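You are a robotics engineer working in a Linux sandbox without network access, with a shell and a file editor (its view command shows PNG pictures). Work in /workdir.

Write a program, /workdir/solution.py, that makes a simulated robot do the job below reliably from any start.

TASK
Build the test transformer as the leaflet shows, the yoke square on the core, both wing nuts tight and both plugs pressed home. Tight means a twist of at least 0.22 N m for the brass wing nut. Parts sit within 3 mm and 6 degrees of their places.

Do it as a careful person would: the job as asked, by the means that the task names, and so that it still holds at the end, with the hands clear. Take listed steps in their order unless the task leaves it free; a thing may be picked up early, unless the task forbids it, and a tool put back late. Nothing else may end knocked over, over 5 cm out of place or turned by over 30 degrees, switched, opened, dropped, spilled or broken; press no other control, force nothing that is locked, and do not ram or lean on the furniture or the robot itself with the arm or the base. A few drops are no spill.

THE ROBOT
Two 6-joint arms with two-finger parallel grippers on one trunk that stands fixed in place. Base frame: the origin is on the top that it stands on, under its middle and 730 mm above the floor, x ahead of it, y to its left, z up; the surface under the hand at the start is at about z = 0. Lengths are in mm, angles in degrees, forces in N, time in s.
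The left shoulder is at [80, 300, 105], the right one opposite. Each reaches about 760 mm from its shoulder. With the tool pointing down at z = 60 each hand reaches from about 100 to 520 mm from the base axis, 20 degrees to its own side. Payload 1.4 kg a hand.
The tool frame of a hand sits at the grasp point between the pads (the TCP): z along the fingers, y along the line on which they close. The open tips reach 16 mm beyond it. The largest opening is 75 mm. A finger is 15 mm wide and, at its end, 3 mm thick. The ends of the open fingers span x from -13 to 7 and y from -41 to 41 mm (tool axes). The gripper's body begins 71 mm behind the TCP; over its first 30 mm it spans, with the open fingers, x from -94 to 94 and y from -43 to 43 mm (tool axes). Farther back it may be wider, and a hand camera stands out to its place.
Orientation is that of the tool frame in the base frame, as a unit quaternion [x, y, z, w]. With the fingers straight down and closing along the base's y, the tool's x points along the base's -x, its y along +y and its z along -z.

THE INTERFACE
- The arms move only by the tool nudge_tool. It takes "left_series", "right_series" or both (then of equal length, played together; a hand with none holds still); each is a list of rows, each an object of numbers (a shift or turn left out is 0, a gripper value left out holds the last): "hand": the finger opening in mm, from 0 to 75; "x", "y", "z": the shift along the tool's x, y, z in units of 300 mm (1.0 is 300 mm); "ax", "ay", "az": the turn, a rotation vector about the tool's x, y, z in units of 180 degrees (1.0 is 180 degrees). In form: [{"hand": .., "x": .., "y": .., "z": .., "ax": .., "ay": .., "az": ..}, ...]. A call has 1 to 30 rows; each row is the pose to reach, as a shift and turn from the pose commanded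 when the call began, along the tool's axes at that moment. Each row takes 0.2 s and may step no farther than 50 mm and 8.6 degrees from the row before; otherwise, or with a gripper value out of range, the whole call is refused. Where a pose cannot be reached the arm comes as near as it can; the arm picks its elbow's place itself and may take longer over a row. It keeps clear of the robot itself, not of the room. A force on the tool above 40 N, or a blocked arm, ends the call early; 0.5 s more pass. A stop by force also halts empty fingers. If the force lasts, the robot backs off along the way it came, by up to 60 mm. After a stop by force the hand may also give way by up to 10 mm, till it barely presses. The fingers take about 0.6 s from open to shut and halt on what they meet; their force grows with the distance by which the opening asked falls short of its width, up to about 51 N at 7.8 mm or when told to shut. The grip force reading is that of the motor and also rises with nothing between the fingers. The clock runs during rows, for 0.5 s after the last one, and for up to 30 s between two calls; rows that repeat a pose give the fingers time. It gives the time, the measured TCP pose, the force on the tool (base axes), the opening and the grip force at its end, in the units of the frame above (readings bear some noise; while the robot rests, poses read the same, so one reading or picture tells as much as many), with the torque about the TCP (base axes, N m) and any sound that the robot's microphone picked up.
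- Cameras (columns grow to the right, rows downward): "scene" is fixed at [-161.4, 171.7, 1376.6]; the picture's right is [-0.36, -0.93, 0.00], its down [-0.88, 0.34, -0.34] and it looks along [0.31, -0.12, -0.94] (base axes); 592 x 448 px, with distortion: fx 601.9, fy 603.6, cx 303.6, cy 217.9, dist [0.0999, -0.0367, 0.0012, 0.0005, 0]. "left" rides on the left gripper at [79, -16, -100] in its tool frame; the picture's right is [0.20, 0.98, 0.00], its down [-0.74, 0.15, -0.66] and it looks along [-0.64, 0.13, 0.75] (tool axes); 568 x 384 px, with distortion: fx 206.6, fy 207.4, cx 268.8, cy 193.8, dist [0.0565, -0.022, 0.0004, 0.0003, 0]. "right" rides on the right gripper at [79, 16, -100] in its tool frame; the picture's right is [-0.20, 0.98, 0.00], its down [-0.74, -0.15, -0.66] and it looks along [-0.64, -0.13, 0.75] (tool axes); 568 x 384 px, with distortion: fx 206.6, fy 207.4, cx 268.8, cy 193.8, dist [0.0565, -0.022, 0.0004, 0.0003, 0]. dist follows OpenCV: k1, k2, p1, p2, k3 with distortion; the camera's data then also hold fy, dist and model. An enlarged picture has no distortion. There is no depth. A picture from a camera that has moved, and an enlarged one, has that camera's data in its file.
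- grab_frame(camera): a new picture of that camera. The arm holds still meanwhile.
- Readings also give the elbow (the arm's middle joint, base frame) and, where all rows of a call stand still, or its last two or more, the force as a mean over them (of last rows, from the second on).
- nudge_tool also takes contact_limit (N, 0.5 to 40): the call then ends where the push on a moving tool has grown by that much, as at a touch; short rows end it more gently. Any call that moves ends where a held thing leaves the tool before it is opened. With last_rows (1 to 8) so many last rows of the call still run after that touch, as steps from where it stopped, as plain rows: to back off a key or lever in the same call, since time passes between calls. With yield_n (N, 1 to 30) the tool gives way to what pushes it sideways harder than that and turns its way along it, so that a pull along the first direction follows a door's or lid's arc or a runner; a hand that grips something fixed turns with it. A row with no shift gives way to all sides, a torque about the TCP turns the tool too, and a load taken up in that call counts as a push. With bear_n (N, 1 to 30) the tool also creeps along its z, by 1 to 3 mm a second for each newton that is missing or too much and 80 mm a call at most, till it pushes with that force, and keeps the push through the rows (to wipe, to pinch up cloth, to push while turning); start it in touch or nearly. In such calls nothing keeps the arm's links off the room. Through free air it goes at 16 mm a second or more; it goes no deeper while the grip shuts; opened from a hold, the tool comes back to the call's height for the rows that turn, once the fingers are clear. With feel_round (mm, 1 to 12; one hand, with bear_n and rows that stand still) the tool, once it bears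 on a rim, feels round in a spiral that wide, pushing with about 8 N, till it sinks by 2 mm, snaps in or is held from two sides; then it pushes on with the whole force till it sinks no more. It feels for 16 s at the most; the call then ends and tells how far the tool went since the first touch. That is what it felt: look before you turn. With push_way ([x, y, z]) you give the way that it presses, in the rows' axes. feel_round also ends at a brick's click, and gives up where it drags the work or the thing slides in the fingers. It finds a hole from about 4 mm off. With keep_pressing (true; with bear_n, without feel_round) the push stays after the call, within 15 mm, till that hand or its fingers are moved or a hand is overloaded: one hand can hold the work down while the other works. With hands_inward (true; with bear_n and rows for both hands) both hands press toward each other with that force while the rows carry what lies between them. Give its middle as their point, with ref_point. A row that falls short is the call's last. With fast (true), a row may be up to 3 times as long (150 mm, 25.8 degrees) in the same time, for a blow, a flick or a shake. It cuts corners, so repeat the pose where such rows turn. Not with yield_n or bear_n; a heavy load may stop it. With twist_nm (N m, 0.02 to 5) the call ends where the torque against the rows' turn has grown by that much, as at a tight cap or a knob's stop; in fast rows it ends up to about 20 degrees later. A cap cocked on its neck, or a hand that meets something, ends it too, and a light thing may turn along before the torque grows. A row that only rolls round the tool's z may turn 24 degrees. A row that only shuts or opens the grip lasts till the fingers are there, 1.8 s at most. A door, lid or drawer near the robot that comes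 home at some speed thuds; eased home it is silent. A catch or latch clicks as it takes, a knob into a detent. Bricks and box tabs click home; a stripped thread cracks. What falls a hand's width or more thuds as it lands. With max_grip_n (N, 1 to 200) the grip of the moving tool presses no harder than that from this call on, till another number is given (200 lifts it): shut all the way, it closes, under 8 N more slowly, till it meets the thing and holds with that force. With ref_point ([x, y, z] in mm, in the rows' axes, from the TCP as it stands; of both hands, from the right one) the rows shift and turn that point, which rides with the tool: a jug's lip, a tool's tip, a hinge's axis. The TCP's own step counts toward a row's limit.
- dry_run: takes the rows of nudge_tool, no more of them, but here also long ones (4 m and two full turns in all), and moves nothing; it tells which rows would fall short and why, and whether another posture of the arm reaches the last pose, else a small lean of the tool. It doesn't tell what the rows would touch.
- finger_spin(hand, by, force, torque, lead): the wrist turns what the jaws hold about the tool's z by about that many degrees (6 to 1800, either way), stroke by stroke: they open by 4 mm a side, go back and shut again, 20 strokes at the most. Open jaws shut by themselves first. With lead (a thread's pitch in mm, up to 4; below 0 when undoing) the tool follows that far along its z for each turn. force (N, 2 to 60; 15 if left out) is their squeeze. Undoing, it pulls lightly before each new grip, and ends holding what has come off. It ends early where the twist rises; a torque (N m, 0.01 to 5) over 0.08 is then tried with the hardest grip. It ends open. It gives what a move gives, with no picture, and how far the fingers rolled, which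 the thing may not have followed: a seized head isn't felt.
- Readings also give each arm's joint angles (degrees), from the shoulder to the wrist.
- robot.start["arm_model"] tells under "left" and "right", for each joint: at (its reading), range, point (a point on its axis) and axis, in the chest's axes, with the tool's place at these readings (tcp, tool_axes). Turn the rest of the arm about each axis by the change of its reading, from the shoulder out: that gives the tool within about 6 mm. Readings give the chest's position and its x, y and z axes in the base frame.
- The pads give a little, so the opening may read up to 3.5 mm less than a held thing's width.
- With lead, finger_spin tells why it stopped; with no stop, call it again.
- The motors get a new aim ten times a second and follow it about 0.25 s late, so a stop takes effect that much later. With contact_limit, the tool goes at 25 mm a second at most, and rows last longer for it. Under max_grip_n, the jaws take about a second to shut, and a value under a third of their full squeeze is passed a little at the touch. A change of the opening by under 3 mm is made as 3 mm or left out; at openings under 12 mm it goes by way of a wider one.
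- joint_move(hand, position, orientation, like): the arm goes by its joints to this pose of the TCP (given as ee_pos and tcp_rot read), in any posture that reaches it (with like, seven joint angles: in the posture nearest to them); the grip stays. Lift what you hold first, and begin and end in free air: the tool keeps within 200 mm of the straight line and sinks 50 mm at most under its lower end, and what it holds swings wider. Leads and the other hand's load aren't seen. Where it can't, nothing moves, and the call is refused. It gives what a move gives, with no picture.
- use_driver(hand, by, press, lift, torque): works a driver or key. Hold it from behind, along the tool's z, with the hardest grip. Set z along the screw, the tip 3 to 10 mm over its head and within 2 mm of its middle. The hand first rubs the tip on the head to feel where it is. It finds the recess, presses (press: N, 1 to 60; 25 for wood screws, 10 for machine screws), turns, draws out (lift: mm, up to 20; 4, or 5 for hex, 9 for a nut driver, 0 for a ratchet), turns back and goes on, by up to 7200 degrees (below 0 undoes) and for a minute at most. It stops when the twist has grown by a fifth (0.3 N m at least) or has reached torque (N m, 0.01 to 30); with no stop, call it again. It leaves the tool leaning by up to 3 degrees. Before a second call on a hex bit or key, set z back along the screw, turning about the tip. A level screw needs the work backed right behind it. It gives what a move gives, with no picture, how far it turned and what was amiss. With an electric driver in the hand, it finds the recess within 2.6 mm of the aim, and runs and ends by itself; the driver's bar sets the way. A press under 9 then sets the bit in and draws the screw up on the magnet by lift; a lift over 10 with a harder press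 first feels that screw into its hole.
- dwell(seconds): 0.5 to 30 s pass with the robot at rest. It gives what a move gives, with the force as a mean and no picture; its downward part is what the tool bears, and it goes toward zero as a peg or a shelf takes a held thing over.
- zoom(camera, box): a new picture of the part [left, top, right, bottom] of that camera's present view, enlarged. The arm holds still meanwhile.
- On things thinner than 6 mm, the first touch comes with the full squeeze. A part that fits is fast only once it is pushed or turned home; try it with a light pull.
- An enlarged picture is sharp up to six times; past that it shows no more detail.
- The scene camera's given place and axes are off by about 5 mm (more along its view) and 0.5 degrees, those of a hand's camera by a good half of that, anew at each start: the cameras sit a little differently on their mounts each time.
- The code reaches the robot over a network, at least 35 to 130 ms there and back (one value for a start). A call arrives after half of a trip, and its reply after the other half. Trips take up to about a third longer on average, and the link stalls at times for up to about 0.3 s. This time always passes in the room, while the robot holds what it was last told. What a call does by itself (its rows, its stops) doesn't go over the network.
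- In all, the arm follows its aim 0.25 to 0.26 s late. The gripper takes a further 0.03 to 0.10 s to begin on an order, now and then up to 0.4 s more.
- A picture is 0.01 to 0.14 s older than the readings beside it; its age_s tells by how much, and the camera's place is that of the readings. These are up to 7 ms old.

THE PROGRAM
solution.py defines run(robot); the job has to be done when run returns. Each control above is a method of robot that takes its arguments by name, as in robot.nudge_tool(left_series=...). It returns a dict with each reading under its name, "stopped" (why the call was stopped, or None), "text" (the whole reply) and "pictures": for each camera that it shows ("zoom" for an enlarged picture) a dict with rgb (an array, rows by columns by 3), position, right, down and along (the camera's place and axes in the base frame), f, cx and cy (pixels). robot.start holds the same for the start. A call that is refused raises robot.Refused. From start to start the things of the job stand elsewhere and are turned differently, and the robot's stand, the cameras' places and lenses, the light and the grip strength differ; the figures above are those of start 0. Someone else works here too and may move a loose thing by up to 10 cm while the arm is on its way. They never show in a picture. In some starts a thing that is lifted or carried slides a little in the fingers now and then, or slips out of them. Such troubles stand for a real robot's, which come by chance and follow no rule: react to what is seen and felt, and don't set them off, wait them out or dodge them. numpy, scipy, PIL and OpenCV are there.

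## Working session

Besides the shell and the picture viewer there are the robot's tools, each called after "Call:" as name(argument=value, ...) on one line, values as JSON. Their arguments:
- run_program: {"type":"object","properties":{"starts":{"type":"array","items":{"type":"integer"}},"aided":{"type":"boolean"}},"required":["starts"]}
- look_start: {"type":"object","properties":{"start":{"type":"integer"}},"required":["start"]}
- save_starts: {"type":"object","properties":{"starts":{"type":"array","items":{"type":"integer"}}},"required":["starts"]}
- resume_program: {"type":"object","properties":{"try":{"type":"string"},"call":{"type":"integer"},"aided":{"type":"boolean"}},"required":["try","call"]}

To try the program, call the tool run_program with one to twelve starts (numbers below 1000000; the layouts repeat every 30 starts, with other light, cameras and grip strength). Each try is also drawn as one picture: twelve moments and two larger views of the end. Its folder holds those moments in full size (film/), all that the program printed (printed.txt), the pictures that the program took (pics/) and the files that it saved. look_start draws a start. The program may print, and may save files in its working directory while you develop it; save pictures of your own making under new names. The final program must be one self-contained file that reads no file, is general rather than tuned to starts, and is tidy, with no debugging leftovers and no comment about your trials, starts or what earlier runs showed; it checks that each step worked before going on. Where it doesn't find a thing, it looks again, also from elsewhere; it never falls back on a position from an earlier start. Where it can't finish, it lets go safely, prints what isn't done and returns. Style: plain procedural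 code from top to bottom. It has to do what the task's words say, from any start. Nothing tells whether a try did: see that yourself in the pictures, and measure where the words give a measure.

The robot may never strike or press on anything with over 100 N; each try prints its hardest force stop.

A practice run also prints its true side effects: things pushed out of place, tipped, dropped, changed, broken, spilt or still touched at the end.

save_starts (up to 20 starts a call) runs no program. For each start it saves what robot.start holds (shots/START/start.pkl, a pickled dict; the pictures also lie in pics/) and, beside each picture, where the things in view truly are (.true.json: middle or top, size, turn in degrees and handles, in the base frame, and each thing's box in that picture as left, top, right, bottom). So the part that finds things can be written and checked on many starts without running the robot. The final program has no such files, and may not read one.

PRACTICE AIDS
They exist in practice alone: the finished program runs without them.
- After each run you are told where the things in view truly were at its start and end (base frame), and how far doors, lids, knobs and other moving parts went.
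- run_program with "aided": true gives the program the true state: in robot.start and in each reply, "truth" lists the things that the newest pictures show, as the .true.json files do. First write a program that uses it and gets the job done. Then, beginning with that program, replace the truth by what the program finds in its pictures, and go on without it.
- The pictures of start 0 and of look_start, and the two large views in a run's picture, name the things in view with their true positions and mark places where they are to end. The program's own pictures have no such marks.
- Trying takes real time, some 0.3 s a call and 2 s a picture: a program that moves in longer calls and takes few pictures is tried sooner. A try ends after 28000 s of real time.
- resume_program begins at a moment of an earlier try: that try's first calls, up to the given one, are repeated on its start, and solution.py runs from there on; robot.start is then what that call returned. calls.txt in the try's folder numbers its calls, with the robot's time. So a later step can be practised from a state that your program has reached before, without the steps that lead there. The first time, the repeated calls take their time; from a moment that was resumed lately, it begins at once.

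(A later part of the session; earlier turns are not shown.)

```bash
cd /workdir && cat src/30_arm.py src/40_room.py src/50_move.py src/60_look.py
```

```text
# ---------------------------------------------------------------- the arms' kinematics

SHOULDER = {"left": shift(60, 300, 105), "right": shift(60, -300, 105)}
LINKS = [(shift(), "z"), (shift(20), "y"), (shift(0, 0, 264), "y"), (shift(245, 0, 60), "y"),
         (shift(74), "z"), (shift(35.3), "x")]
FLANGE = shift(131, 0, -44) @ turn("y", 90)
LOWEST, HIGHEST = np.array([-125, -60, -88, -88, -88, -118]), np.array([125, 118, 80, 88, 88, 118])
DOWN = turn("y", 180)


def chain(base, joints):
    """The frames of the six joints and of the tool."""
    frames = [base]
    for (link, axis), angle in zip(LINKS, joints):
        frames.append(frames[-1] @ link @ turn(axis, angle))
    return frames[1:] + [frames[-1] @ FLANGE]


def solve(base, poses):
    """The joint angles for one tool pose or many; NaN where it is out of reach."""
    wrist = inv(base) @ poses @ inv(LINKS[5][0] @ FLANGE)
    x, y, z = wrist[..., 0, 3], wrist[..., 1, 3], wrist[..., 2, 3]
    yaw = np.arctan2(y, x)
    ahead = np.cos(yaw) * wrist[..., 0, 0] + np.sin(yaw) * wrist[..., 1, 0]
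    across = [np.cos(yaw) * wrist[..., 1, k] - np.sin(yaw) * wrist[..., 0, k] for k in range(3)]
    pitch = np.arctan2(-wrist[..., 2, 0], ahead)
    out, up = np.hypot(x, y) - 20 - 74 * np.cos(pitch), z + 74 * np.sin(pitch)
    span = np.hypot(out, up)
    with np.errstate(invalid="ignore"):
        upper = np.arctan2(out, up) - np.arccos((264 ** 2 + span ** 2 - 245 ** 2 - 60 ** 2) / (2 * 264 * span))
    fore = np.arctan2(60, 245) - np.arctan2(up - 264 * np.cos(upper), out - 264 * np.sin(upper))
    return np.degrees(np.stack([yaw, upper, fore - upper, pitch - fore, np.arcsin(np.clip(across[0], -1, 1)),
                                np.arctan2(-across[2], across[1])], -1))


def leeway(joints):
    """The degrees left to the nearest joint limit."""
    return np.nan_to_num(np.minimum(joints - LOWEST, HIGHEST - joints).min(-1), nan=-99)


def pointing(heading, tilt=0.0, lean=0.0):
    """A tool that points down, tilted toward this heading, which is away from its camera."""
    return turn("z", heading) @ turn("y", -tilt) @ turn("x", lean) @ DOWN


# ---------------------------------------------------------------- calibration
# The unknowns: for each arm the error of its base (6), its joints (6) and its tool (6),
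# and then the stand's x, y and turn.

FIRST = {"left": 0, "right": 18}
ARM_DOUBT = [7, 4, 3, 0.5, 0.9, 0.5] + [0.5, 0.7, 0.7, 2.5, 2, 2] + [2, 2, 2, 0.4, 0.4, 0.4]
READING_DOUBT = spread(0.5, 0.5, 0.5, 0.15, 0.15, 0.15)


def true_chain(side, joints):
    error = S["errors"][FIRST[side]:]
    frames = chain(SHOULDER[side] @ from_six(error[:6]), joints + error[6:12])
    return frames[:6] + [frames[6] @ from_six(error[12:18])]


def tool_at(side, joints=None):
    """Where the tool truly is at these readings of the joints, or at the present ones."""
    return true_chain(side, S[side]["joints"] if joints is None else joints)[6]


def camera_at(side, joints=None):
    return tool_at(side, joints) @ S[side]["mount"]


def joints_for(side, poses):
    """The readings at which the tool truly has these poses."""
    error = S["errors"][FIRST[side]:]
    return solve(SHOULDER[side] @ from_six(error[:6]), poses @ inv(from_six(error[12:18]))) - error[6:12]


def stand_pose():
    return shift(*S["errors"][36:38]) @ turn("z", S["errors"][38])


def error_slopes(side, joints, pose):
    """How a thing that the camera sees at this pose seems to move, in its own frame, with the unknowns."""
    frames, back, first = true_chain(side, joints), inv(pose), FIRST[side]
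    slopes = np.zeros((6, 39))
    slopes[:, first:first + 6] = carry(back @ SHOULDER[side])
    for k, (_, axis) in enumerate(LINKS):
        slopes[:, first + 6 + k] = carry(back @ frames[k])[:, 3 + "xyz".index(axis)]
    slopes[:, first + 12:first + 18] = carry(back @ frames[6])
    return slopes


def reading_doubt(side, joints, pose):
    lever = carry(inv(pose) @ camera_at(side, joints))
    return lever @ READING_DOUBT @ lever.T


def sight_doubt(side, joints, pose):
    """How unsure it is where a thing of the stand's frame shows to the camera."""
    slopes = error_slopes(side, joints, pose)
    slopes[:, 36:] = -carry(inv(pose) @ stand_pose())[:, [0, 1, 5]]
    return slopes @ S["error doubt"] @ slopes.T + reading_doubt(side, joints, pose)


def calibrate():
    """Fits the unknowns to all sightings: of the stand, and of things that lie level on the mat."""
    stiffness = np.linalg.inv(spread(*ARM_DOUBT, *ARM_DOUBT, 1e4, 1e4, 30))
    for _ in range(3):
        matrix, pull = stiffness.copy(), -stiffness @ S["errors"]
        for side, joints, seen, doubt, height in S["sightings"]:
            pose = camera_at(side, joints) @ seen
            slopes, doubt = error_slopes(side, joints, pose), doubt + reading_doubt(side, joints, pose)
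            if height is None:
                miss, rows = to_six(inv(stand_pose()) @ pose), slice(0, 6)
                slopes[[0, 1, 5], [36, 37, 38]] = -1
            else:
                miss, rows = to_six(inv(level(pose, height)) @ pose), slice(2, 5)
            slopes, miss, weight = slopes[rows], miss[rows], np.linalg.inv(doubt[rows, rows])
            weight /= 1 + miss @ weight @ miss / 30 * (len(S["sightings"]) > 8)
            matrix += slopes.T @ weight @ slopes
            pull -= slopes.T @ weight @ miss
        S["error doubt"] = np.linalg.inv(matrix)
        S["errors"] = S["errors"] + S["error doubt"] @ pull
    for part in S["parts"].values():
        if part["seat"] is not None:
            part["pose"] = stand_pose() @ part["seat"]


def level(pose, height):
    return shift(*pose[:2, 3], height) @ turn("z", bearing(pose[:2, 0]))


# ---------------------------------------------------------------- keeping clear of things

# A finger from its tip on: z, the x of its back edge, its thickness.
FINGER = np.array([(16, -5, 3), (-12, -29, 9.5), (-32, -49, 16), (-45, -75, 21), (-52, -93, 23), (-60, -93, 24)])
# Round the stand: the table, the board, and the strip behind it with the basket and the leaflet.
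ROOM = model(fill=[("any", block((-900, 900), (-900, 900), (-90, 0))), ("any", block((-145, 185), (-440, 440), (-90, MAT))),
                   ("any", block((192, 900), (-900, 900), (0, 160))), ("any", block((270, 900), (-900, 900), (0, 280)))])
TRUNK = model(fill=[("any", block((-45, 45), (-45, 45), (0, 800)))]
              + [("any", block((15, 105), (y - 50, y + 50), (0, 150))) for y in (-300, 300)])
FOREARM = model(fill=[("any", block((-40, 290), (-45, 45), (-40, 110)))])
WRIST = model(fill=[("any", block((-95, 100), (-65, 65), (-250, 16)))])


@lru_cache(maxsize=None)
def hand_model(opening):
    """The hand as it hides things from its camera."""
    solids = [block((-94, 10), (-43, 43), (-85, -57))]
    for s in (1, -1):
        for rows in zip(FINGER, FINGER[1:]):
            solids.append(np.array([(x, s * (opening / 2 + y), z) for z, back, thick in rows
                                    for x in (back, 6.5) for y in (0, thick)]))
    return model(fill=[("any", p) for p in solids])


@lru_cache(maxsize=None)
def hand_balls(side, opening):
    """Balls (x, y, z, radius) that cover the hand, with more to spare the farther they are from the tips."""
    balls = []
    for z in (16, 13, 9, 4, -2, -9, -17, -26, -35, -44, -52, -60):
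        back, thick = (np.interp(-z, -FINGER[:, 0], FINGER[:, k]) for k in (1, 2))
        spare = 0.04 * (16 - z)
        balls += [(x, s * (opening / 2 + y), z, spare) for s in (1, -1) for y in (spare, thick)
                  for x in np.linspace(back, 6, 3 + int((16 - z) / 9))]
    balls += [(x, y, -71, 17) for x in np.linspace(-80, -4, 6) for y in np.linspace(-30, 30, 5)]
    balls += [(-44, 0, z, 36) for z in (-100, -125, -150)]
    camera = np.array([86, -18 if side == "left" else 18, -107])
    balls += [(*p, 11) for p in np.linspace((-15, 0, -125), camera, 10)] + [(*camera, 24)]
    return np.array(balls, float)


def held_balls(shape, grip):
    """Points on a held part, in the tool's frame."""
    edges = shape["edges"]
    points = edges[::max(1, len(edges) // 150), :3]
    return np.c_[apply(grip, points), np.zeros(len(points))]


def arm_balls(side, joints):
    frames = true_chain(side, joints)
    points = [frames[k][:3, 3] for k in (3, 4, 5)] + list(apply(frames[2], [(x, 0, 40) for x in (0, 60, 120, 180)]))
    return np.c_[points, np.full(len(points), 48.0)]


def obstacles(side, without=()):
    """All that an arm has to keep clear of: (model, the inverse of its pose)."""
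    other = true_chain(other_side(side), S[other_side(side)]["joints"])
    found = [(ROOM, stand_pose()), (FOREARM, other[2]), (WRIST, other[6])]
    found += [(part["shape"], part["pose"]) for name, part in S["parts"].items()
              if part["pose"] is not None and name not in without]
    return [(shape, inv(pose)) for shape, pose in found]


def other_side(side):
    return "right" if side == "left" else "left"


def gaps(balls, poses, things, most=25.0):
    """For each pose: the least distance between balls in its frame and these obstacles."""
    least = np.full(len(poses), float(most))
    for shape, back in things:
        local = back @ poses
        points = balls[:, :3] @ local[:, :3, :3].transpose(0, 2, 1) + local[:, None, :3, 3]
        reach = balls[:, 3:] + most
        pose, ball = np.nonzero(((points > shape["corners"][0] - reach) & (points < shape["corners"][-1] + reach)).all(-1))
        if len(pose):
            beyond = np.abs(points[pose, ball][:, None] - shape["middles"]) - shape["halves"]
            distance = norm(np.maximum(beyond, 0)) + np.minimum(beyond.max(-1), 0)
            np.minimum.at(least, pose, distance.min(1) - balls[ball, 3])
    return least


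def gap(balls, pose, things):
    return gaps(balls, pose[None], things)[0]


def arm_gap(side, joints, balls, things):
    links = arm_balls(side, joints)
    return min(gap(balls, tool_at(side, joints), things), gap(links, EYE, things), gap(links[:3], EYE, [(TRUNK, EYE)]))


def moving_balls(side, opening=None):
    """The hand with what it holds."""
    arm = S[side]
    balls = hand_balls(side, round(arm["opening"] if opening is None else opening))
    if arm["holds"]:
        balls = np.vstack([balls, held_balls(S["parts"][arm["holds"]]["shape"], arm["grip"])])
    return balls


def strides(a, b, millimetres, degrees):
    """How many steps of that size the tool needs between two sets of joint angles."""
    poses = [chain(EYE, q)[6] for q in np.linspace(a, b, 7)]
    return 6 * max((np.array(apart(p, q)) / (millimetres, degrees)).max() for p, q in zip(poses, poses[1:]))


def find_way(side, goal, opening=None):
    """Joint angles to pass on a free way to the goal: straight, or raised and drawn in as little as will do."""
    start, balls, things = S[side]["joints"], moving_balls(side, opening), obstacles(side)
    spare = [min(12, arm_gap(side, q, balls, things) - 1.5) for q in (start, goal)]
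    known = {}

    def free(a, b):
        if (key := (*a, *b)) not in known:
            count = int(strides(a, b, 14, 5)) + 2
            first, last = (s if q is end else 12 for s, q, end in zip(spare, (a, b), (start, goal)))
            known[key] = all(arm_gap(side, a + (b - a) * k / count, balls, things)
                             >= min(12, first + 2 * k - 2, last + 2 * (count - k) - 2)
                             for k in sorted(range(1, count + 1), key=lambda k: k % 4))
        return known[key]

    detours = [(0, 0), (7, 0), (14, 0), (14, 8), (22, 0), (24, 14), (32, 0), (36, 14), (45, 5)]
    for pair in sorted(((a, b) for a in detours for b in detours), key=lambda pair: np.sum(pair)):
        vias = [np.clip(q + (0, -up, inward, 0, 0, 0), LOWEST, HIGHEST)
                for q, (up, inward) in zip((start, goal), pair) if up]
        way = [start, *vias, goal]
        if all(free(a, b) for a, b in zip(way, way[1:])):
            return way[1:]
    return None


# ---------------------------------------------------------------- moving

def note_readings(reply):
    S["time"] = reply["time"]
    for side in SIDES:
        pose = shift(*reply[side + "_ee_pos"])
        pose[:3, :3] = Rotation.from_quat(reply[side + "_tcp_rot"]).as_matrix()
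        S[side].update(joints=solve(SHOULDER[side], pose), reading=pose, width=reply[side + "_grip_width"],
                       force=np.array(reply[side + "_ft_force"]), moment=np.array(reply[side + "_moment"]))


def send(side, aims, opening=None, **options):
    """Plays joint aims as rows. Tells why the robot stopped early, if it did."""
    arm = S[side]
    if opening is not None:
        arm["opening"] = opening
    for first in range(0, len(aims), 30):
        back, rows = inv(chain(SHOULDER[side], arm["aim"])[6]), []
        for aim in aims[first:first + 30]:
            six = to_six(back @ chain(SHOULDER[side], aim)[6]) / (300, 300, 300, 180, 180, 180)
            rows.append(dict(zip(("x", "y", "z", "ax", "ay", "az"), six.tolist())))
            if opening is not None:
                rows[-1]["hand"] = float(opening)
        reply = S["robot"].nudge_tool(**{side + "_series": rows}, **options)
        note_readings(reply)
        arm["aim"] = arm["joints"] if reply["stopped"] else aim
        if reply["stopped"]:
            print("   STOPPED", reply["stopped"])
            return reply["stopped"]
    return None


def rows_along(way, millimetres=44.0, degrees=7.8):
    """Joint aims along a way, in steps no longer than that, which begin and end gently."""
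    aims, legs = [], list(zip(way, way[1:]))
    for k, (a, b) in enumerate(legs):
        length = strides(a, b, millimetres, degrees)
        head, tail = [0.5] * (k == 0), [0.5, 0.15] * (k == len(legs) - 1)
        steps = np.array(head + [1.0] * max(int(np.ceil(length - sum(head + tail))), not head + tail) + tail)
        aims += [a + (b - a) * share for share in np.cumsum(steps) / steps.sum()]
    return aims


def travel(side, goal, opening=None):
    """Takes the arm round all that is known to the goal's joint angles. Tells whether it got there."""
    arm = S[side]
    way = find_way(side, goal, opening)
    if way is None:
        return False
    pace = 32.0 if arm["holds"] else 44.0
    stopped = send(side, rows_along([arm["aim"], *way], pace) + [goal], opening)
    if apart(tool_at(side, arm["aim"]), tool_at(side))[0] > 8:
        arm["aim"] = arm["joints"]
    return not stopped


def glide(side, goal, step=10.0, opening=None, **options):
    """Moves the tool straight to a pose nearby, leading it by as much as it trails now."""
    arm, start = S[side], tool_at(side)
    distance, angle = apart(start, goal)
    count = int(max(distance / step, angle / 3.5)) + 1
    shares = [*(np.arange(1, count) / count), 1 - 0.25 / count, 1, 1]
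    aims = joints_for(side, np.array([between(start, goal, share) for share in shares]))
    if leeway(aims).min() < -1:
        return "out of reach"
    return send(side, aims + arm["aim"] - arm["joints"], opening, **options)


def settle(side, goal, within=0.3):
    """Glides to a pose in free air and makes up for the joints' friction till the readings are there."""
    arm, stopped = S[side], glide(side, goal)
    for _ in range(4):
        miss = apart(tool_at(side), goal)
        if stopped or (miss[0] < within and miss[1] < 2 * within) or miss[0] > 8:
            break
        stopped = send(side, [arm["aim"] + 0.8 * (joints_for(side, goal) - arm["joints"])] * 2)
    print("   settled", _, (tool_at(side) - goal)[:3, 3].round(2), stopped or "")
    return stopped


def open_to(side, opening):
    return send(side, [S[side]["aim"]] * 4, opening)


# ---------------------------------------------------------------- taking pictures

def camera_pose(shot):
    pose = shift(*shot["position"])
    pose[:3, :3] = Rotation.from_matrix(np.array([shot["right"], shot["down"], shot["along"]]).T).as_matrix()
    return pose


def box_around(lens, points):
    """The part of a camera's view that shows these points of its frame."""
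    size = np.array(lens["rgb"].shape[1::-1])
    flat = points[:, :2] / np.maximum(points[:, 2:], 10)
    flat *= 1 + lens["dist"][0] * np.minimum(norm(flat), 1)[:, None] ** 2 * 0.7
    pixels = np.clip(flat * lens["f"] + (lens["cx"], lens["cy"]), 0, size)
    half = size / 2 * np.clip((np.ptp(pixels, axis=0) / size).max(), 1 / 6, 1)
    middle = np.clip((pixels.min(0) + pixels.max(0)) / 2, half, size - half)
    return np.round(np.r_[middle - half, middle + half]).astype(int).tolist()


def enlarge(side, points):
    """An enlarged picture of a hand's camera that shows these points of its frame."""
    shot = S["robot"].zoom(camera=side, box=box_around(S[side]["lens"], points))["pictures"]["zoom"]
    S[side]["joints"] = solve(SHOULDER[side], camera_pose(shot) @ inv(S[side]["read mount"]))
    return dict(prepare(shot, S[side]["mat"]), side=side, joints=S[side]["joints"], width=S[side]["width"])


def around(centre, radius):
    """Points round a place, for framing it."""
    return centre + radius * np.vstack([np.eye(3), -np.eye(3)])


def camera_of(picture):
    return camera_at(picture["side"], picture["joints"])


def screens_for(picture, without=()):
    """What may hide things in a hand camera's picture, in its frame."""
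    arm, back = S[picture["side"]], inv(camera_of(picture))
    screens = [(hand_model(round(picture["width"])), inv(arm["mount"]), 1.5)]
    screens += [(part["shape"], back @ part["pose"], 0.3) for name, part in S["parts"].items()
                if part["pose"] is not None and name not in without]
    if arm["holds"] and arm["holds"] not in without:
        screens.append((S["parts"][arm["holds"]]["shape"], inv(arm["mount"]) @ arm["grip"], 0.7))
    return screens


def viewpoints(side, target, distances, way=(0, 0, -1)):
    """Joint angles from which the camera has the target clear of the fingers, best first.

    Best is to look along the given way from the first distance, with little travel.
    """
    arm = S[side]
    heading = bearing(target - SHOULDER[side][:3, 3])
    turns = np.array([pointing(heading + h, t) for h in range(-120, 121, 20) for t in range(-30, 61, 6)])
    poses, costs = [], []
    for rank, distance in enumerate(distances):
        for above in (16, 23, 30):
            sight = turn("x", above)[:3, 2] * distance
            tools = turns.copy()
            tools[:, :3, 3] = target - turns[:, :3, :3] @ apply(arm["mount"], sight)
            slant = np.degrees(np.arccos(np.clip(turns[:, :3, :3] @ arm["mount"][:3, :3] @ unit(sight) @ way, -1, 1)))
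            poses.append(tools)
            costs.append(np.maximum(slant, 12) + 8 * rank)
    joints = joints_for(side, np.vstack(poses))
    costs = np.concatenate(costs) + 0.15 * np.abs(joints - arm["joints"]).max(1)
    balls, things = moving_balls(side), obstacles(side)
    usable = np.flatnonzero(leeway(joints) > 1)
    for k in usable[np.argsort(costs[usable])]:
        tool = tool_at(side, joints[k])
        if apply(tool, balls[:, :3])[:, 2].min() > S["headroom"] and arm_gap(side, joints[k], balls, things) > 18:
            yield joints[k]


def go_and_see(side, target, distances, way=(0, 0, -1)):
    """Brings the camera to where it sees the target well."""
    for _, joints in zip(range(4), viewpoints(side, np.asarray(target, float), distances, way)):
        if travel(side, joints):
            return True
    return False
```

```bash
cd /workdir && cat src/65_find.py src/70_grips.py
```

```text
# ---------------------------------------------------------------- finding the stand and the parts

# All things on the board, the large ones first, since they are then ruled out in the search for the small.
KINDS = {"stand": "stand", "red coil": "red coil", "blue coil": "blue coil", "plate": "plate", "bar": "bar",
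         "plate rack": "plate rack", "bar rack": "bar rack", "yoke": "yoke", "holder": "holder",
         "first spacer": "spacer", "second spacer": "spacer", "lamp plug": "lamp plug",
         "bridging plug": "bridging plug", "first nut": "nut", "second nut": "nut"}
SMALL = ("nut", "lamp plug", "bridging plug")
PARKED = {"left": np.array([35, -15, -5, 85, 0, 0.0]), "right": np.array([-35, -15, -5, 85, 0, 0.0])}


def begin(robot):
    S.clear()
    S.update(robot=robot, errors=np.zeros(39), sightings=[], headroom=180, left={}, right={})
    S["parts"] = {name: {"kind": kind, "shape": SHAPES[kind], "pose": None, "seat": None} for name, kind in KINDS.items()}
    note_readings(robot.start)
    for side in SIDES:
        arm, lens = S[side], robot.start["pictures"][side]
        mount = inv(arm["reading"]) @ camera_pose(lens)
        arm.update({"aim": arm["joints"], "opening": arm["width"], "holds": None, "grip": None, "lens": lens,
                    "read mount": mount, "mount": mount, "mat": mat_tint(tints(lens["rgb"]))})


def spot_stand():
    """Finds the stand roughly with the scene camera."""
    lens, shape = S["robot"].start["pictures"]["scene"], SHAPES["stand"]
    area = np.array([(150, -290), (520, 290)])
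    points = apply(inv(camera_pose(lens)), block(*area.T, (0, 0)))
    for _ in range(3):
        shot = S["robot"].zoom(camera="scene", box=box_around(lens, points))["pictures"]["zoom"]
        picture, camera = prepare(shot, mat_tint(tints(shot["rgb"]))), camera_pose(shot)
        depths = depth_map(picture, [])
        found = sorted(guesses(shape, [(EYE, range(-30, 31, 10))], picture, camera, depths, area), key=lambda g: -g[0])
        fits = [match(shape, inv(camera) @ pose, picture, [], planar_doubt(shape, pose, step, step, 15, 1, 1, 5), 0.6, depths)
                for _, pose, step in found[:4]]
        best = max(fits, key=lambda fit: fit["worth"], default=None)
        if best and best["worth"] > 0.4:
            pose = camera @ best["pose"]
            S["errors"][36:] = *pose[:2, 3], bearing(pose[:2, 0])
            S["error doubt"] = spread(*ARM_DOUBT, *ARM_DOUBT, 14, 14, 2)
            S["parts"]["stand"].update(seat=EYE, pose=stand_pose())
            return True
    return False


def find_fingertips(side):
    """Corrects the camera's place on the hand by the open fingertips."""
    arm = S[side]
    back, half = inv(arm["read mount"]), arm["width"] / 2
    pictures = [enlarge(side, apply(back, block((-10, 8), (y - 5, y + 5), (0, 20)))) for y in (-half, half)]
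    doubt = carry(arm["read mount"]) @ spread(3, 3, 5, 0.1, 0.1, 0.1) @ carry(arm["read mount"]).T
    tips = tips_model(arm["width"])
    fits = [refine(tips, shift(x, y, z) @ back, pictures, [], doubt, (30, 22, 15, 10, 6, 4, 3), back)
            for x in (-3.5, 0, 3.5) for y in (-3, 0, 3) for z in (-8, 0, 8)]
    best = max(fits, key=lambda fit: fit["met"])
    print("tips", side, round(best["met"], 2), (best["pose"] @ inv(back))[:3, 3].round(1))
    if best["met"] > 0.72:
        arm["mount"] = inv(best["pose"])
    return best["met"] > 0.72


def see_stand(side, about=(0, 0, 70), radius=130):
    """Looks at the stand from where the hand is. Gives its pose as it shows from there, and calibrates by it."""
    picture = enlarge(side, around(apply(inv(camera_at(side)) @ stand_pose(), about), radius))
    doubt = 2 * sight_doubt(side, picture["joints"], stand_pose())
    fit = match(SHAPES["stand"], inv(camera_of(picture)) @ stand_pose(), picture, screens_for(picture, ["stand"]), doubt, 0.7)
    note("stand", fit)
    if fit["met"] < 0.58 or fit["count"] < 40:
        return None
    S["sightings"].append((side, picture["joints"], fit["pose"], np.linalg.inv(fit["information"] + 1e-3 * np.eye(6)), None))
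    calibrate()
    return camera_of(picture) @ fit["pose"]


def calibrate_arm(side):
    """Shows the stand to a hand's camera from several sides."""
    inward, tips, count = (-1 if side == "left" else 1), False, 0
    for way in ((7, 0, -7), (4, 4 * inward, -8), (0, 7 * inward, -7), (6, 3 * inward, -6), (2, 0, -9)):
        if (count < 3 or not tips) and go_and_see(side, apply(stand_pose(), (-10, 0, 60)), (260, 230, 200), unit(np.array(way))):
            tips = tips or find_fingertips(side)
            count += see_stand(side, (-10, 0, 60), 150) is not None
    return tips and count >= 2


def board_area(margin=0.0):
    return stand_pose()[:2, 3] + np.array([(-150 - margin, -445 - margin), (185, 445 + margin)])


def overlaps(name, pose):
    """Whether a part at this pose would lie deep inside a thing that is known."""
    others = [(part["shape"], inv(part["pose"])) for other, part in S["parts"].items()
              if part["pose"] is not None and other != name and (other != "holder" or "plug" not in name)]
    return gap(held_balls(S["parts"][name]["shape"], EYE), pose, others) < -4.5


def search(name, pictures, usual=True):
    """Looks for a part all over these pictures, and notes where it lies if it is there."""
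    part, found, tried, fits = S["parts"][name], [], [], []
    shape, small = part["shape"], part["kind"] in SMALL
    ways = rests(part["kind"])[:1 + small + (part["kind"] == "nut")] if usual else rests(part["kind"])
    part["pose"] = None
    for picture in pictures:
        screens = screens_for(picture)
        view = picture, screens, depth_map(picture, screens)
        found += [(*guess, view) for guess in guesses(shape, ways, picture, camera_of(picture), view[2], board_area(55 * small))]
    found.sort(key=lambda guess: -guess[0])
    for score, pose, step, (picture, screens, depths) in found:
        if len(tried) == 10 or score < max(0.35, 0.7 * found[0][0]):
            break
        if not any(seen is picture and apart(pose, other)[0] < 15 and apart(pose, other)[1] < 25 for seen, other in tried):
            tried.append((picture, pose))
            doubt = planar_doubt(shape, pose, step, step, 3, 1 + 5 * small, 1 + 5 * small, 7)
            fit = match(shape, inv(camera_of(picture)) @ pose, picture, screens, doubt, 0.8, depths)
            if not overlaps(name, camera_of(picture) @ fit["pose"]):
                fits.append((fit["worth"] * min(1, fit["seen"] + 0.15), fit, picture))
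    worth, fit, picture = max(fits, key=lambda entry: entry[0], default=(0, None, None))
    note("search " + name, fit)
    if worth > 0.56:
        note_pose(name, fit, picture)
    return part["pose"] is not None


def note_pose(name, fit, picture):
    """Notes where a part was seen. One that lies level on the mat or its rack also calibrates the arm."""
    part, pose = S["parts"][name], camera_of(picture) @ fit["pose"]
    height = rests(part["kind"])[0][0][2, 3]
    sure = part["kind"] not in SMALL and fit["worth"] > 0.75 and fit["seen"] > 0.7
    if sure and abs(pose[2, 3] - height) < 5 and apart(pose, level(pose, height))[1] < 3:
        doubt = np.linalg.inv(fit["information"] + 1e-3 * np.eye(6)) + spread(0, 0, 0.5, 0.2, 0.2, 0)
        S["sightings"].append((picture["side"], picture["joints"], fit["pose"], doubt, height))
        calibrate()
    part["pose"] = pose = camera_of(picture) @ fit["pose"]
    if name + " rack" in S["parts"] and S["parts"][name + " rack"]["pose"] is None and abs(pose[2, 3] - MAT - 12) < 5:
        S["parts"][name + " rack"]["pose"] = level(pose, MAT)


def survey(side, places, distances=(290, 250, 215)):
    """Pictures of these places on the board, given from the stand."""
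    pictures = []
    for x, y in places:
        target = apply(stand_pose(), (x, y, MAT))
        if go_and_see(side, target, distances):
            pictures.append(enlarge(side, apply(inv(camera_at(side)), target + block((-100, 100), (-125, 125), (0, 0)))))
    return pictures


def at_rest(kind, pose):
    """The pose in which a part would rest that was seen like this, or None if it is near none."""
    middle = SHAPES[kind]["corners"].mean(0)
    for rest, _ in rests(kind):
        spin = pose[:3, :3] @ rest[:3, :3].T
        near = turn("z", bearing((spin[0, 0] + spin[1, 1], spin[1, 0] - spin[0, 1]))) @ rest
        miss = apply(pose, middle) - apply(near, middle)
        if abs(miss[2]) < 4 and apart(pose, near)[1] < (11 if kind == "nut" else 6):
            return shift(*miss[:2]) @ near
    return None


def frame_part(side, shape, pose, margin):
    """An enlarged picture of a model at this pose."""
    corners = shape["corners"]
    return enlarge(side, apply(inv(camera_at(side)) @ pose, corners + margin * np.sign(corners - corners.mean(0))))


def see_part(side, name, unsure=4.0):
    """Looks at a loose part from where the hand is. Tells whether it is still about where it was."""
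    part = S["parts"][name]
    shape, rest = part["shape"], at_rest(part["kind"], part["pose"])
    pose, tilt = (part["pose"], 5) if rest is None else (rest, 1)
    picture = frame_part(side, shape, pose, 4 + 2 * unsure)
    doubt = planar_doubt(shape, pose, unsure, unsure, 3 if rest is None else 1.5, tilt, tilt, 1 + unsure)
    fit = match(shape, inv(camera_of(picture)) @ pose, picture, screens_for(picture, [name]), doubt, 0.8)
    note("see " + name, fit)
    if fit["worth"] > 0.56:
        note_pose(name, fit, picture)
    return fit["worth"] > 0.56


def see_held(side, unsure=2.0):
    """Looks how the part sits in the hand. Tells whether it is there."""
    arm = S[side]
    shape, back = S["parts"][arm["holds"]]["shape"], inv(arm["mount"])
    picture = frame_part(side, shape, tool_at(side) @ arm["grip"], 4 + 2 * unsure)
    lever = carry(inv(arm["grip"]) @ shift(0, 0, 8))
    screens = [(hand_model(round(picture["width"])), back, 1.5)]
    for scale in (unsure, 3 * unsure):
        doubt = lever @ spread(scale, 1, scale, 1.5, 2 * scale, 1.5) @ lever.T
        fit = match(shape, back @ arm["grip"], picture, screens, doubt, 0.75)
        note("held " + arm["holds"], fit)
        if fit["worth"] > 0.55:
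            print("   moved in hand", to_six(shift(0, 0, -8) @ arm["mount"] @ fit["pose"] @ inv(arm["grip"]) @ shift(0, 0, 8)).round(1))
            arm["grip"] = arm["mount"] @ fit["pose"]
            return True
    return False


def note(what, fit):
    if fit is not None: print("%6.1f %s met %.2f like %.2f seen %.2f n %d" % (S.get("time", 0), what, fit["met"], fit["like"], fit["seen"], fit["count"]))


# ---------------------------------------------------------------- choosing a grip

ALONG_X, ALONG_Y, ALONG_Z = turn("z", 90), EYE, turn("x", 90)
COIL_SITES = ([(shift(x, 0, z) @ ALONG_Y, 56, (x != 0) * 8 + (z < 9) * 8) for x in (0, -16, 16) for z in (48.75, 1.25)]
              + [(shift(x, y, 25) @ ALONG_Z, 50, 8) for x, y in ((0, 20), (0, -20), (18, 0), (0, 0))])
# Where the pads may meet a part: (a frame whose y is the line on which they close, the width there, a cost).
SITES = {"spacer": [(shift(0, 0, 6) @ way, 48, 0) for way in (ALONG_X, ALONG_Y)],
         "red coil": COIL_SITES, "blue coil": COIL_SITES,
         "plate": [(shift(0, y, 4.5) @ ALONG_X, 48, abs(y) / 4) for y in (0, -20, 20)],
         "yoke": [(shift(0, 0, 17) @ ALONG_X, 26, 0)],
         "bar": [(shift(0, 0, 6) @ ALONG_X, 22, 0)],
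         "nut": [(shift(0, 0, 14), 34, 0)] + [(turn("z", -19.5 * s) @ shift(3 * s, 0, 13.5), 33, 2) for s in (1, -1)],
         "bridging plug": [(shift(0, 0, 15), 32, 0), (shift(0, 0, 17) @ ALONG_X, 13, 3)],
         "lamp plug": [(shift(0, 0, 10), 32, 0), (shift(0, 0, 11) @ ALONG_X, 13, 3)]}
# The points of a pad (x, z) that may come to lie on a site; the farther from its edges, the better.
PAD = [(-2, 0), (-1, 4), (0, 7)] + [(x, z) for z in (9, 10, 11, 12, 13) for x in (-3, 0, 3)]
ROOMY, NARROW = 13, 6  # by how much the fingers open beyond a part's width


@lru_cache(maxsize=None)
def grips(kind):
    """All grips on a kind of part: the tool's poses in its frame, the widths and the costs."""
    rows = [(site @ turn("y", angle) @ turn("z", flip) @ shift(-x, 0, -z), width, cost + (z / 6.5) ** 2 + abs(x) / 6)
            for site, width, cost in SITES[kind] for angle in range(0, 360, 5) for flip in (0, 180) for x, z in PAD]
    return tuple(np.array(column) for column in zip(*rows))


def strain(side, tools, rises):
    """What it costs an arm to have the tool at these poses and above them; infinite where it can't."""
    spare = np.min([leeway(joints_for(side, shift(0, 0, rise) @ tools)) for rise in rises], axis=0)
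    tilt = np.degrees(np.arccos(np.clip(-tools[..., 2, 2], -1, 1)))
    return np.where((spare > 2.5) & (tilt < 80), 0.5 * np.maximum(9 - spare, 0) + (tilt / 35) ** 2, np.inf)


def crowding(side, tools, openings, things, rises):
    """What it costs to have the hand this near to things, here and on its way up; infinite where it touches."""
    costs = np.zeros(len(tools))
    for opening in np.unique(openings):
        own, balls = openings == opening, hand_balls(side, min(opening, 75))
        least = np.min([gaps(balls, shift(0, 0, rise) @ tools[own], things[1:], 6) for rise in rises], axis=0)
        free = (least > 0.2) & (gaps(balls, tools[own], things[:1], 1) > -0.3)
        costs[own] = np.where(free, 5 * (1 - least / 6) ** 2, np.inf)
    return costs


def above_mat(tools, widths):
    tips = np.array([(x, s, z) for x, z in ((6, 16), (-5, 16), (-75, -45), (97, -107)) for s in (-1, 1)], float)
    heights = tools[..., 2, [0, 2]] @ tips[:, [0, 2]].T + tools[..., 2, 3:]
    return heights.min(-1) - np.abs(tools[..., 2, 1]) * (widths / 2 + 8) > MAT - 0.3


def cheapest(costs, more):
    """The index with the least cost once a further cost is added, which is only worked out where it matters."""
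    order = np.argsort(costs)[:np.isfinite(costs).sum()]
    best, least = None, np.inf
    for first in range(0, min(len(order), 6000), 150):
        some = order[first:first + 150]
        if costs[some[0]] >= least:
            break
        totals = costs[some] + more(some)
        if totals.min() < least:
            best, least = some[totals.argmin()], totals.min()
    return best, least


def things_around(side, name):
    """The obstacles for planning: the other arm will make way."""
    things = obstacles(side, [name])
    return things[:1] + things[3:]


def choose_grip(side, name, start, goals, entry, extra=None):
    """The best grip for taking a part from a pose to one of the goals: (cost, side, tool in the part, width, goal)."""
    part = S["parts"][name]
    tools, widths, costs = grips(part["kind"])
    itself = (part["shape"], inv(start))
    over_mat = abs(start[1, 3] - stand_pose()[1, 3]) < 425
    costs = costs + np.where(above_mat(start @ tools, widths) | (not over_mat), strain(side, start @ tools, (0, 60)), np.inf)
    tools, widths, costs = (column[np.isfinite(costs)] for column in (tools, widths, costs))
    ends = goals[:, None] @ tools
    costs = np.where(above_mat(ends, widths), costs + strain(side, ends, (0, entry + 25)), np.inf)
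    if extra is not None:
        costs = costs + extra(side, goals, ends)
    things = things_around(side, name)

    def more(some):
        goal, grip = np.unravel_index(some, costs.shape)
        taking = crowding(side, start @ tools[grip], widths[grip] + NARROW, things, (0, 12, 30))
        taking += crowding(side, start @ tools[grip], widths[grip] + 14, things[:1] + [itself], (0, 12))
        return taking + crowding(side, ends[goal, grip], widths[grip] + NARROW, things, np.arange(0, entry + 20, 14))

    best, cost = cheapest(costs.ravel(), more)
    if best is None:
        return np.inf, side, None, None, None
    goal, grip = np.unravel_index(best, costs.shape)
    far_side = (start[1, 3] + goals[goal][1, 3] - 2 * stand_pose()[1, 3]) * (-1 if side == "left" else 1)
    return cost + 4 * (far_side > 0), side, tools[grip], widths[grip], goals[goal]


def free_spots(name, count=2):
    """Places on the mat where a part can be put down and taken anew, with room for the hand."""
    part, things = S["parts"][name], things_around("left", name)[1:]
    places = np.array([stand_pose() @ shift(x, y, 25) for x in range(-90, 111, 25) for y in range(-385, 386, 35)])
    room = gaps(np.zeros((1, 4)), places, things, 170) - np.ptp(part["shape"]["corners"], axis=0).max() / 2
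    span = np.min([norm(places[:, :2, 3] - SHOULDER[side][:2, 3]) for side in SIDES], axis=0)
    costs = np.maximum(70 - room, 0) + 0.2 * np.abs(span - 290) + 0.08 * norm(places[:, :2, 3] - part["pose"][:2, 3])
    spots = []
    for k in np.argsort(costs):
        if room[k] > 15 and len(spots) < count and all(norm(places[k, :2, 3] - spot) > 70 for spot in spots):
            spots.append(places[k, :2, 3])
    return spots


def plan(name, goals, entry, extra=None):
    """The next move that brings a part toward one of its goals, and whether it ends there.

    Where no grip suits both ends, the part is first put down elsewhere, turned or stood up.
    """
    part = S["parts"][name]
    direct = min((choose_grip(side, name, part["pose"], goals, entry, extra) for side in SIDES), key=lambda move: move[0])
    if direct[0] < 22:
        return direct[1:], True
    ways = [rest for rest, _ in rests(part["kind"]) if rest[2, 3] < MAT + 0.1 or part["kind"] not in ("plate", "bar")]
    ways = ways[:1] if "plug" in name else ways
    best, least = (direct[1:], True), direct[0]
    for spot in free_spots(name):
        side = "left" if spot[1] > stand_pose()[1, 3] else "right"
        stops = np.array([shift(*spot) @ turn("z", angle) @ shift(*-apply(rest, part["shape"]["corners"].mean(0))[:2]) @ rest
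                          for rest in ways for angle in range(0, 360, 30)])
        onward = np.array([min(choose_grip(s, name, stop, goals, entry, extra)[0] for s in SIDES) for stop in stops])
        if np.isfinite(onward).any():
            nearness = [min(apart(stop, good)[1] for good in stops[np.isfinite(onward)]) for stop in stops]
            onward = np.minimum(onward, 60 + np.array(nearness) / 3)
            move = choose_grip(side, name, part["pose"], stops, 0, lambda *_: onward[:, None])
            if move[0] < least:
                best, least = (move[1:], False), move[0]
        if least < 60:
            break
    return best if np.isfinite(least) else (None, False)
```

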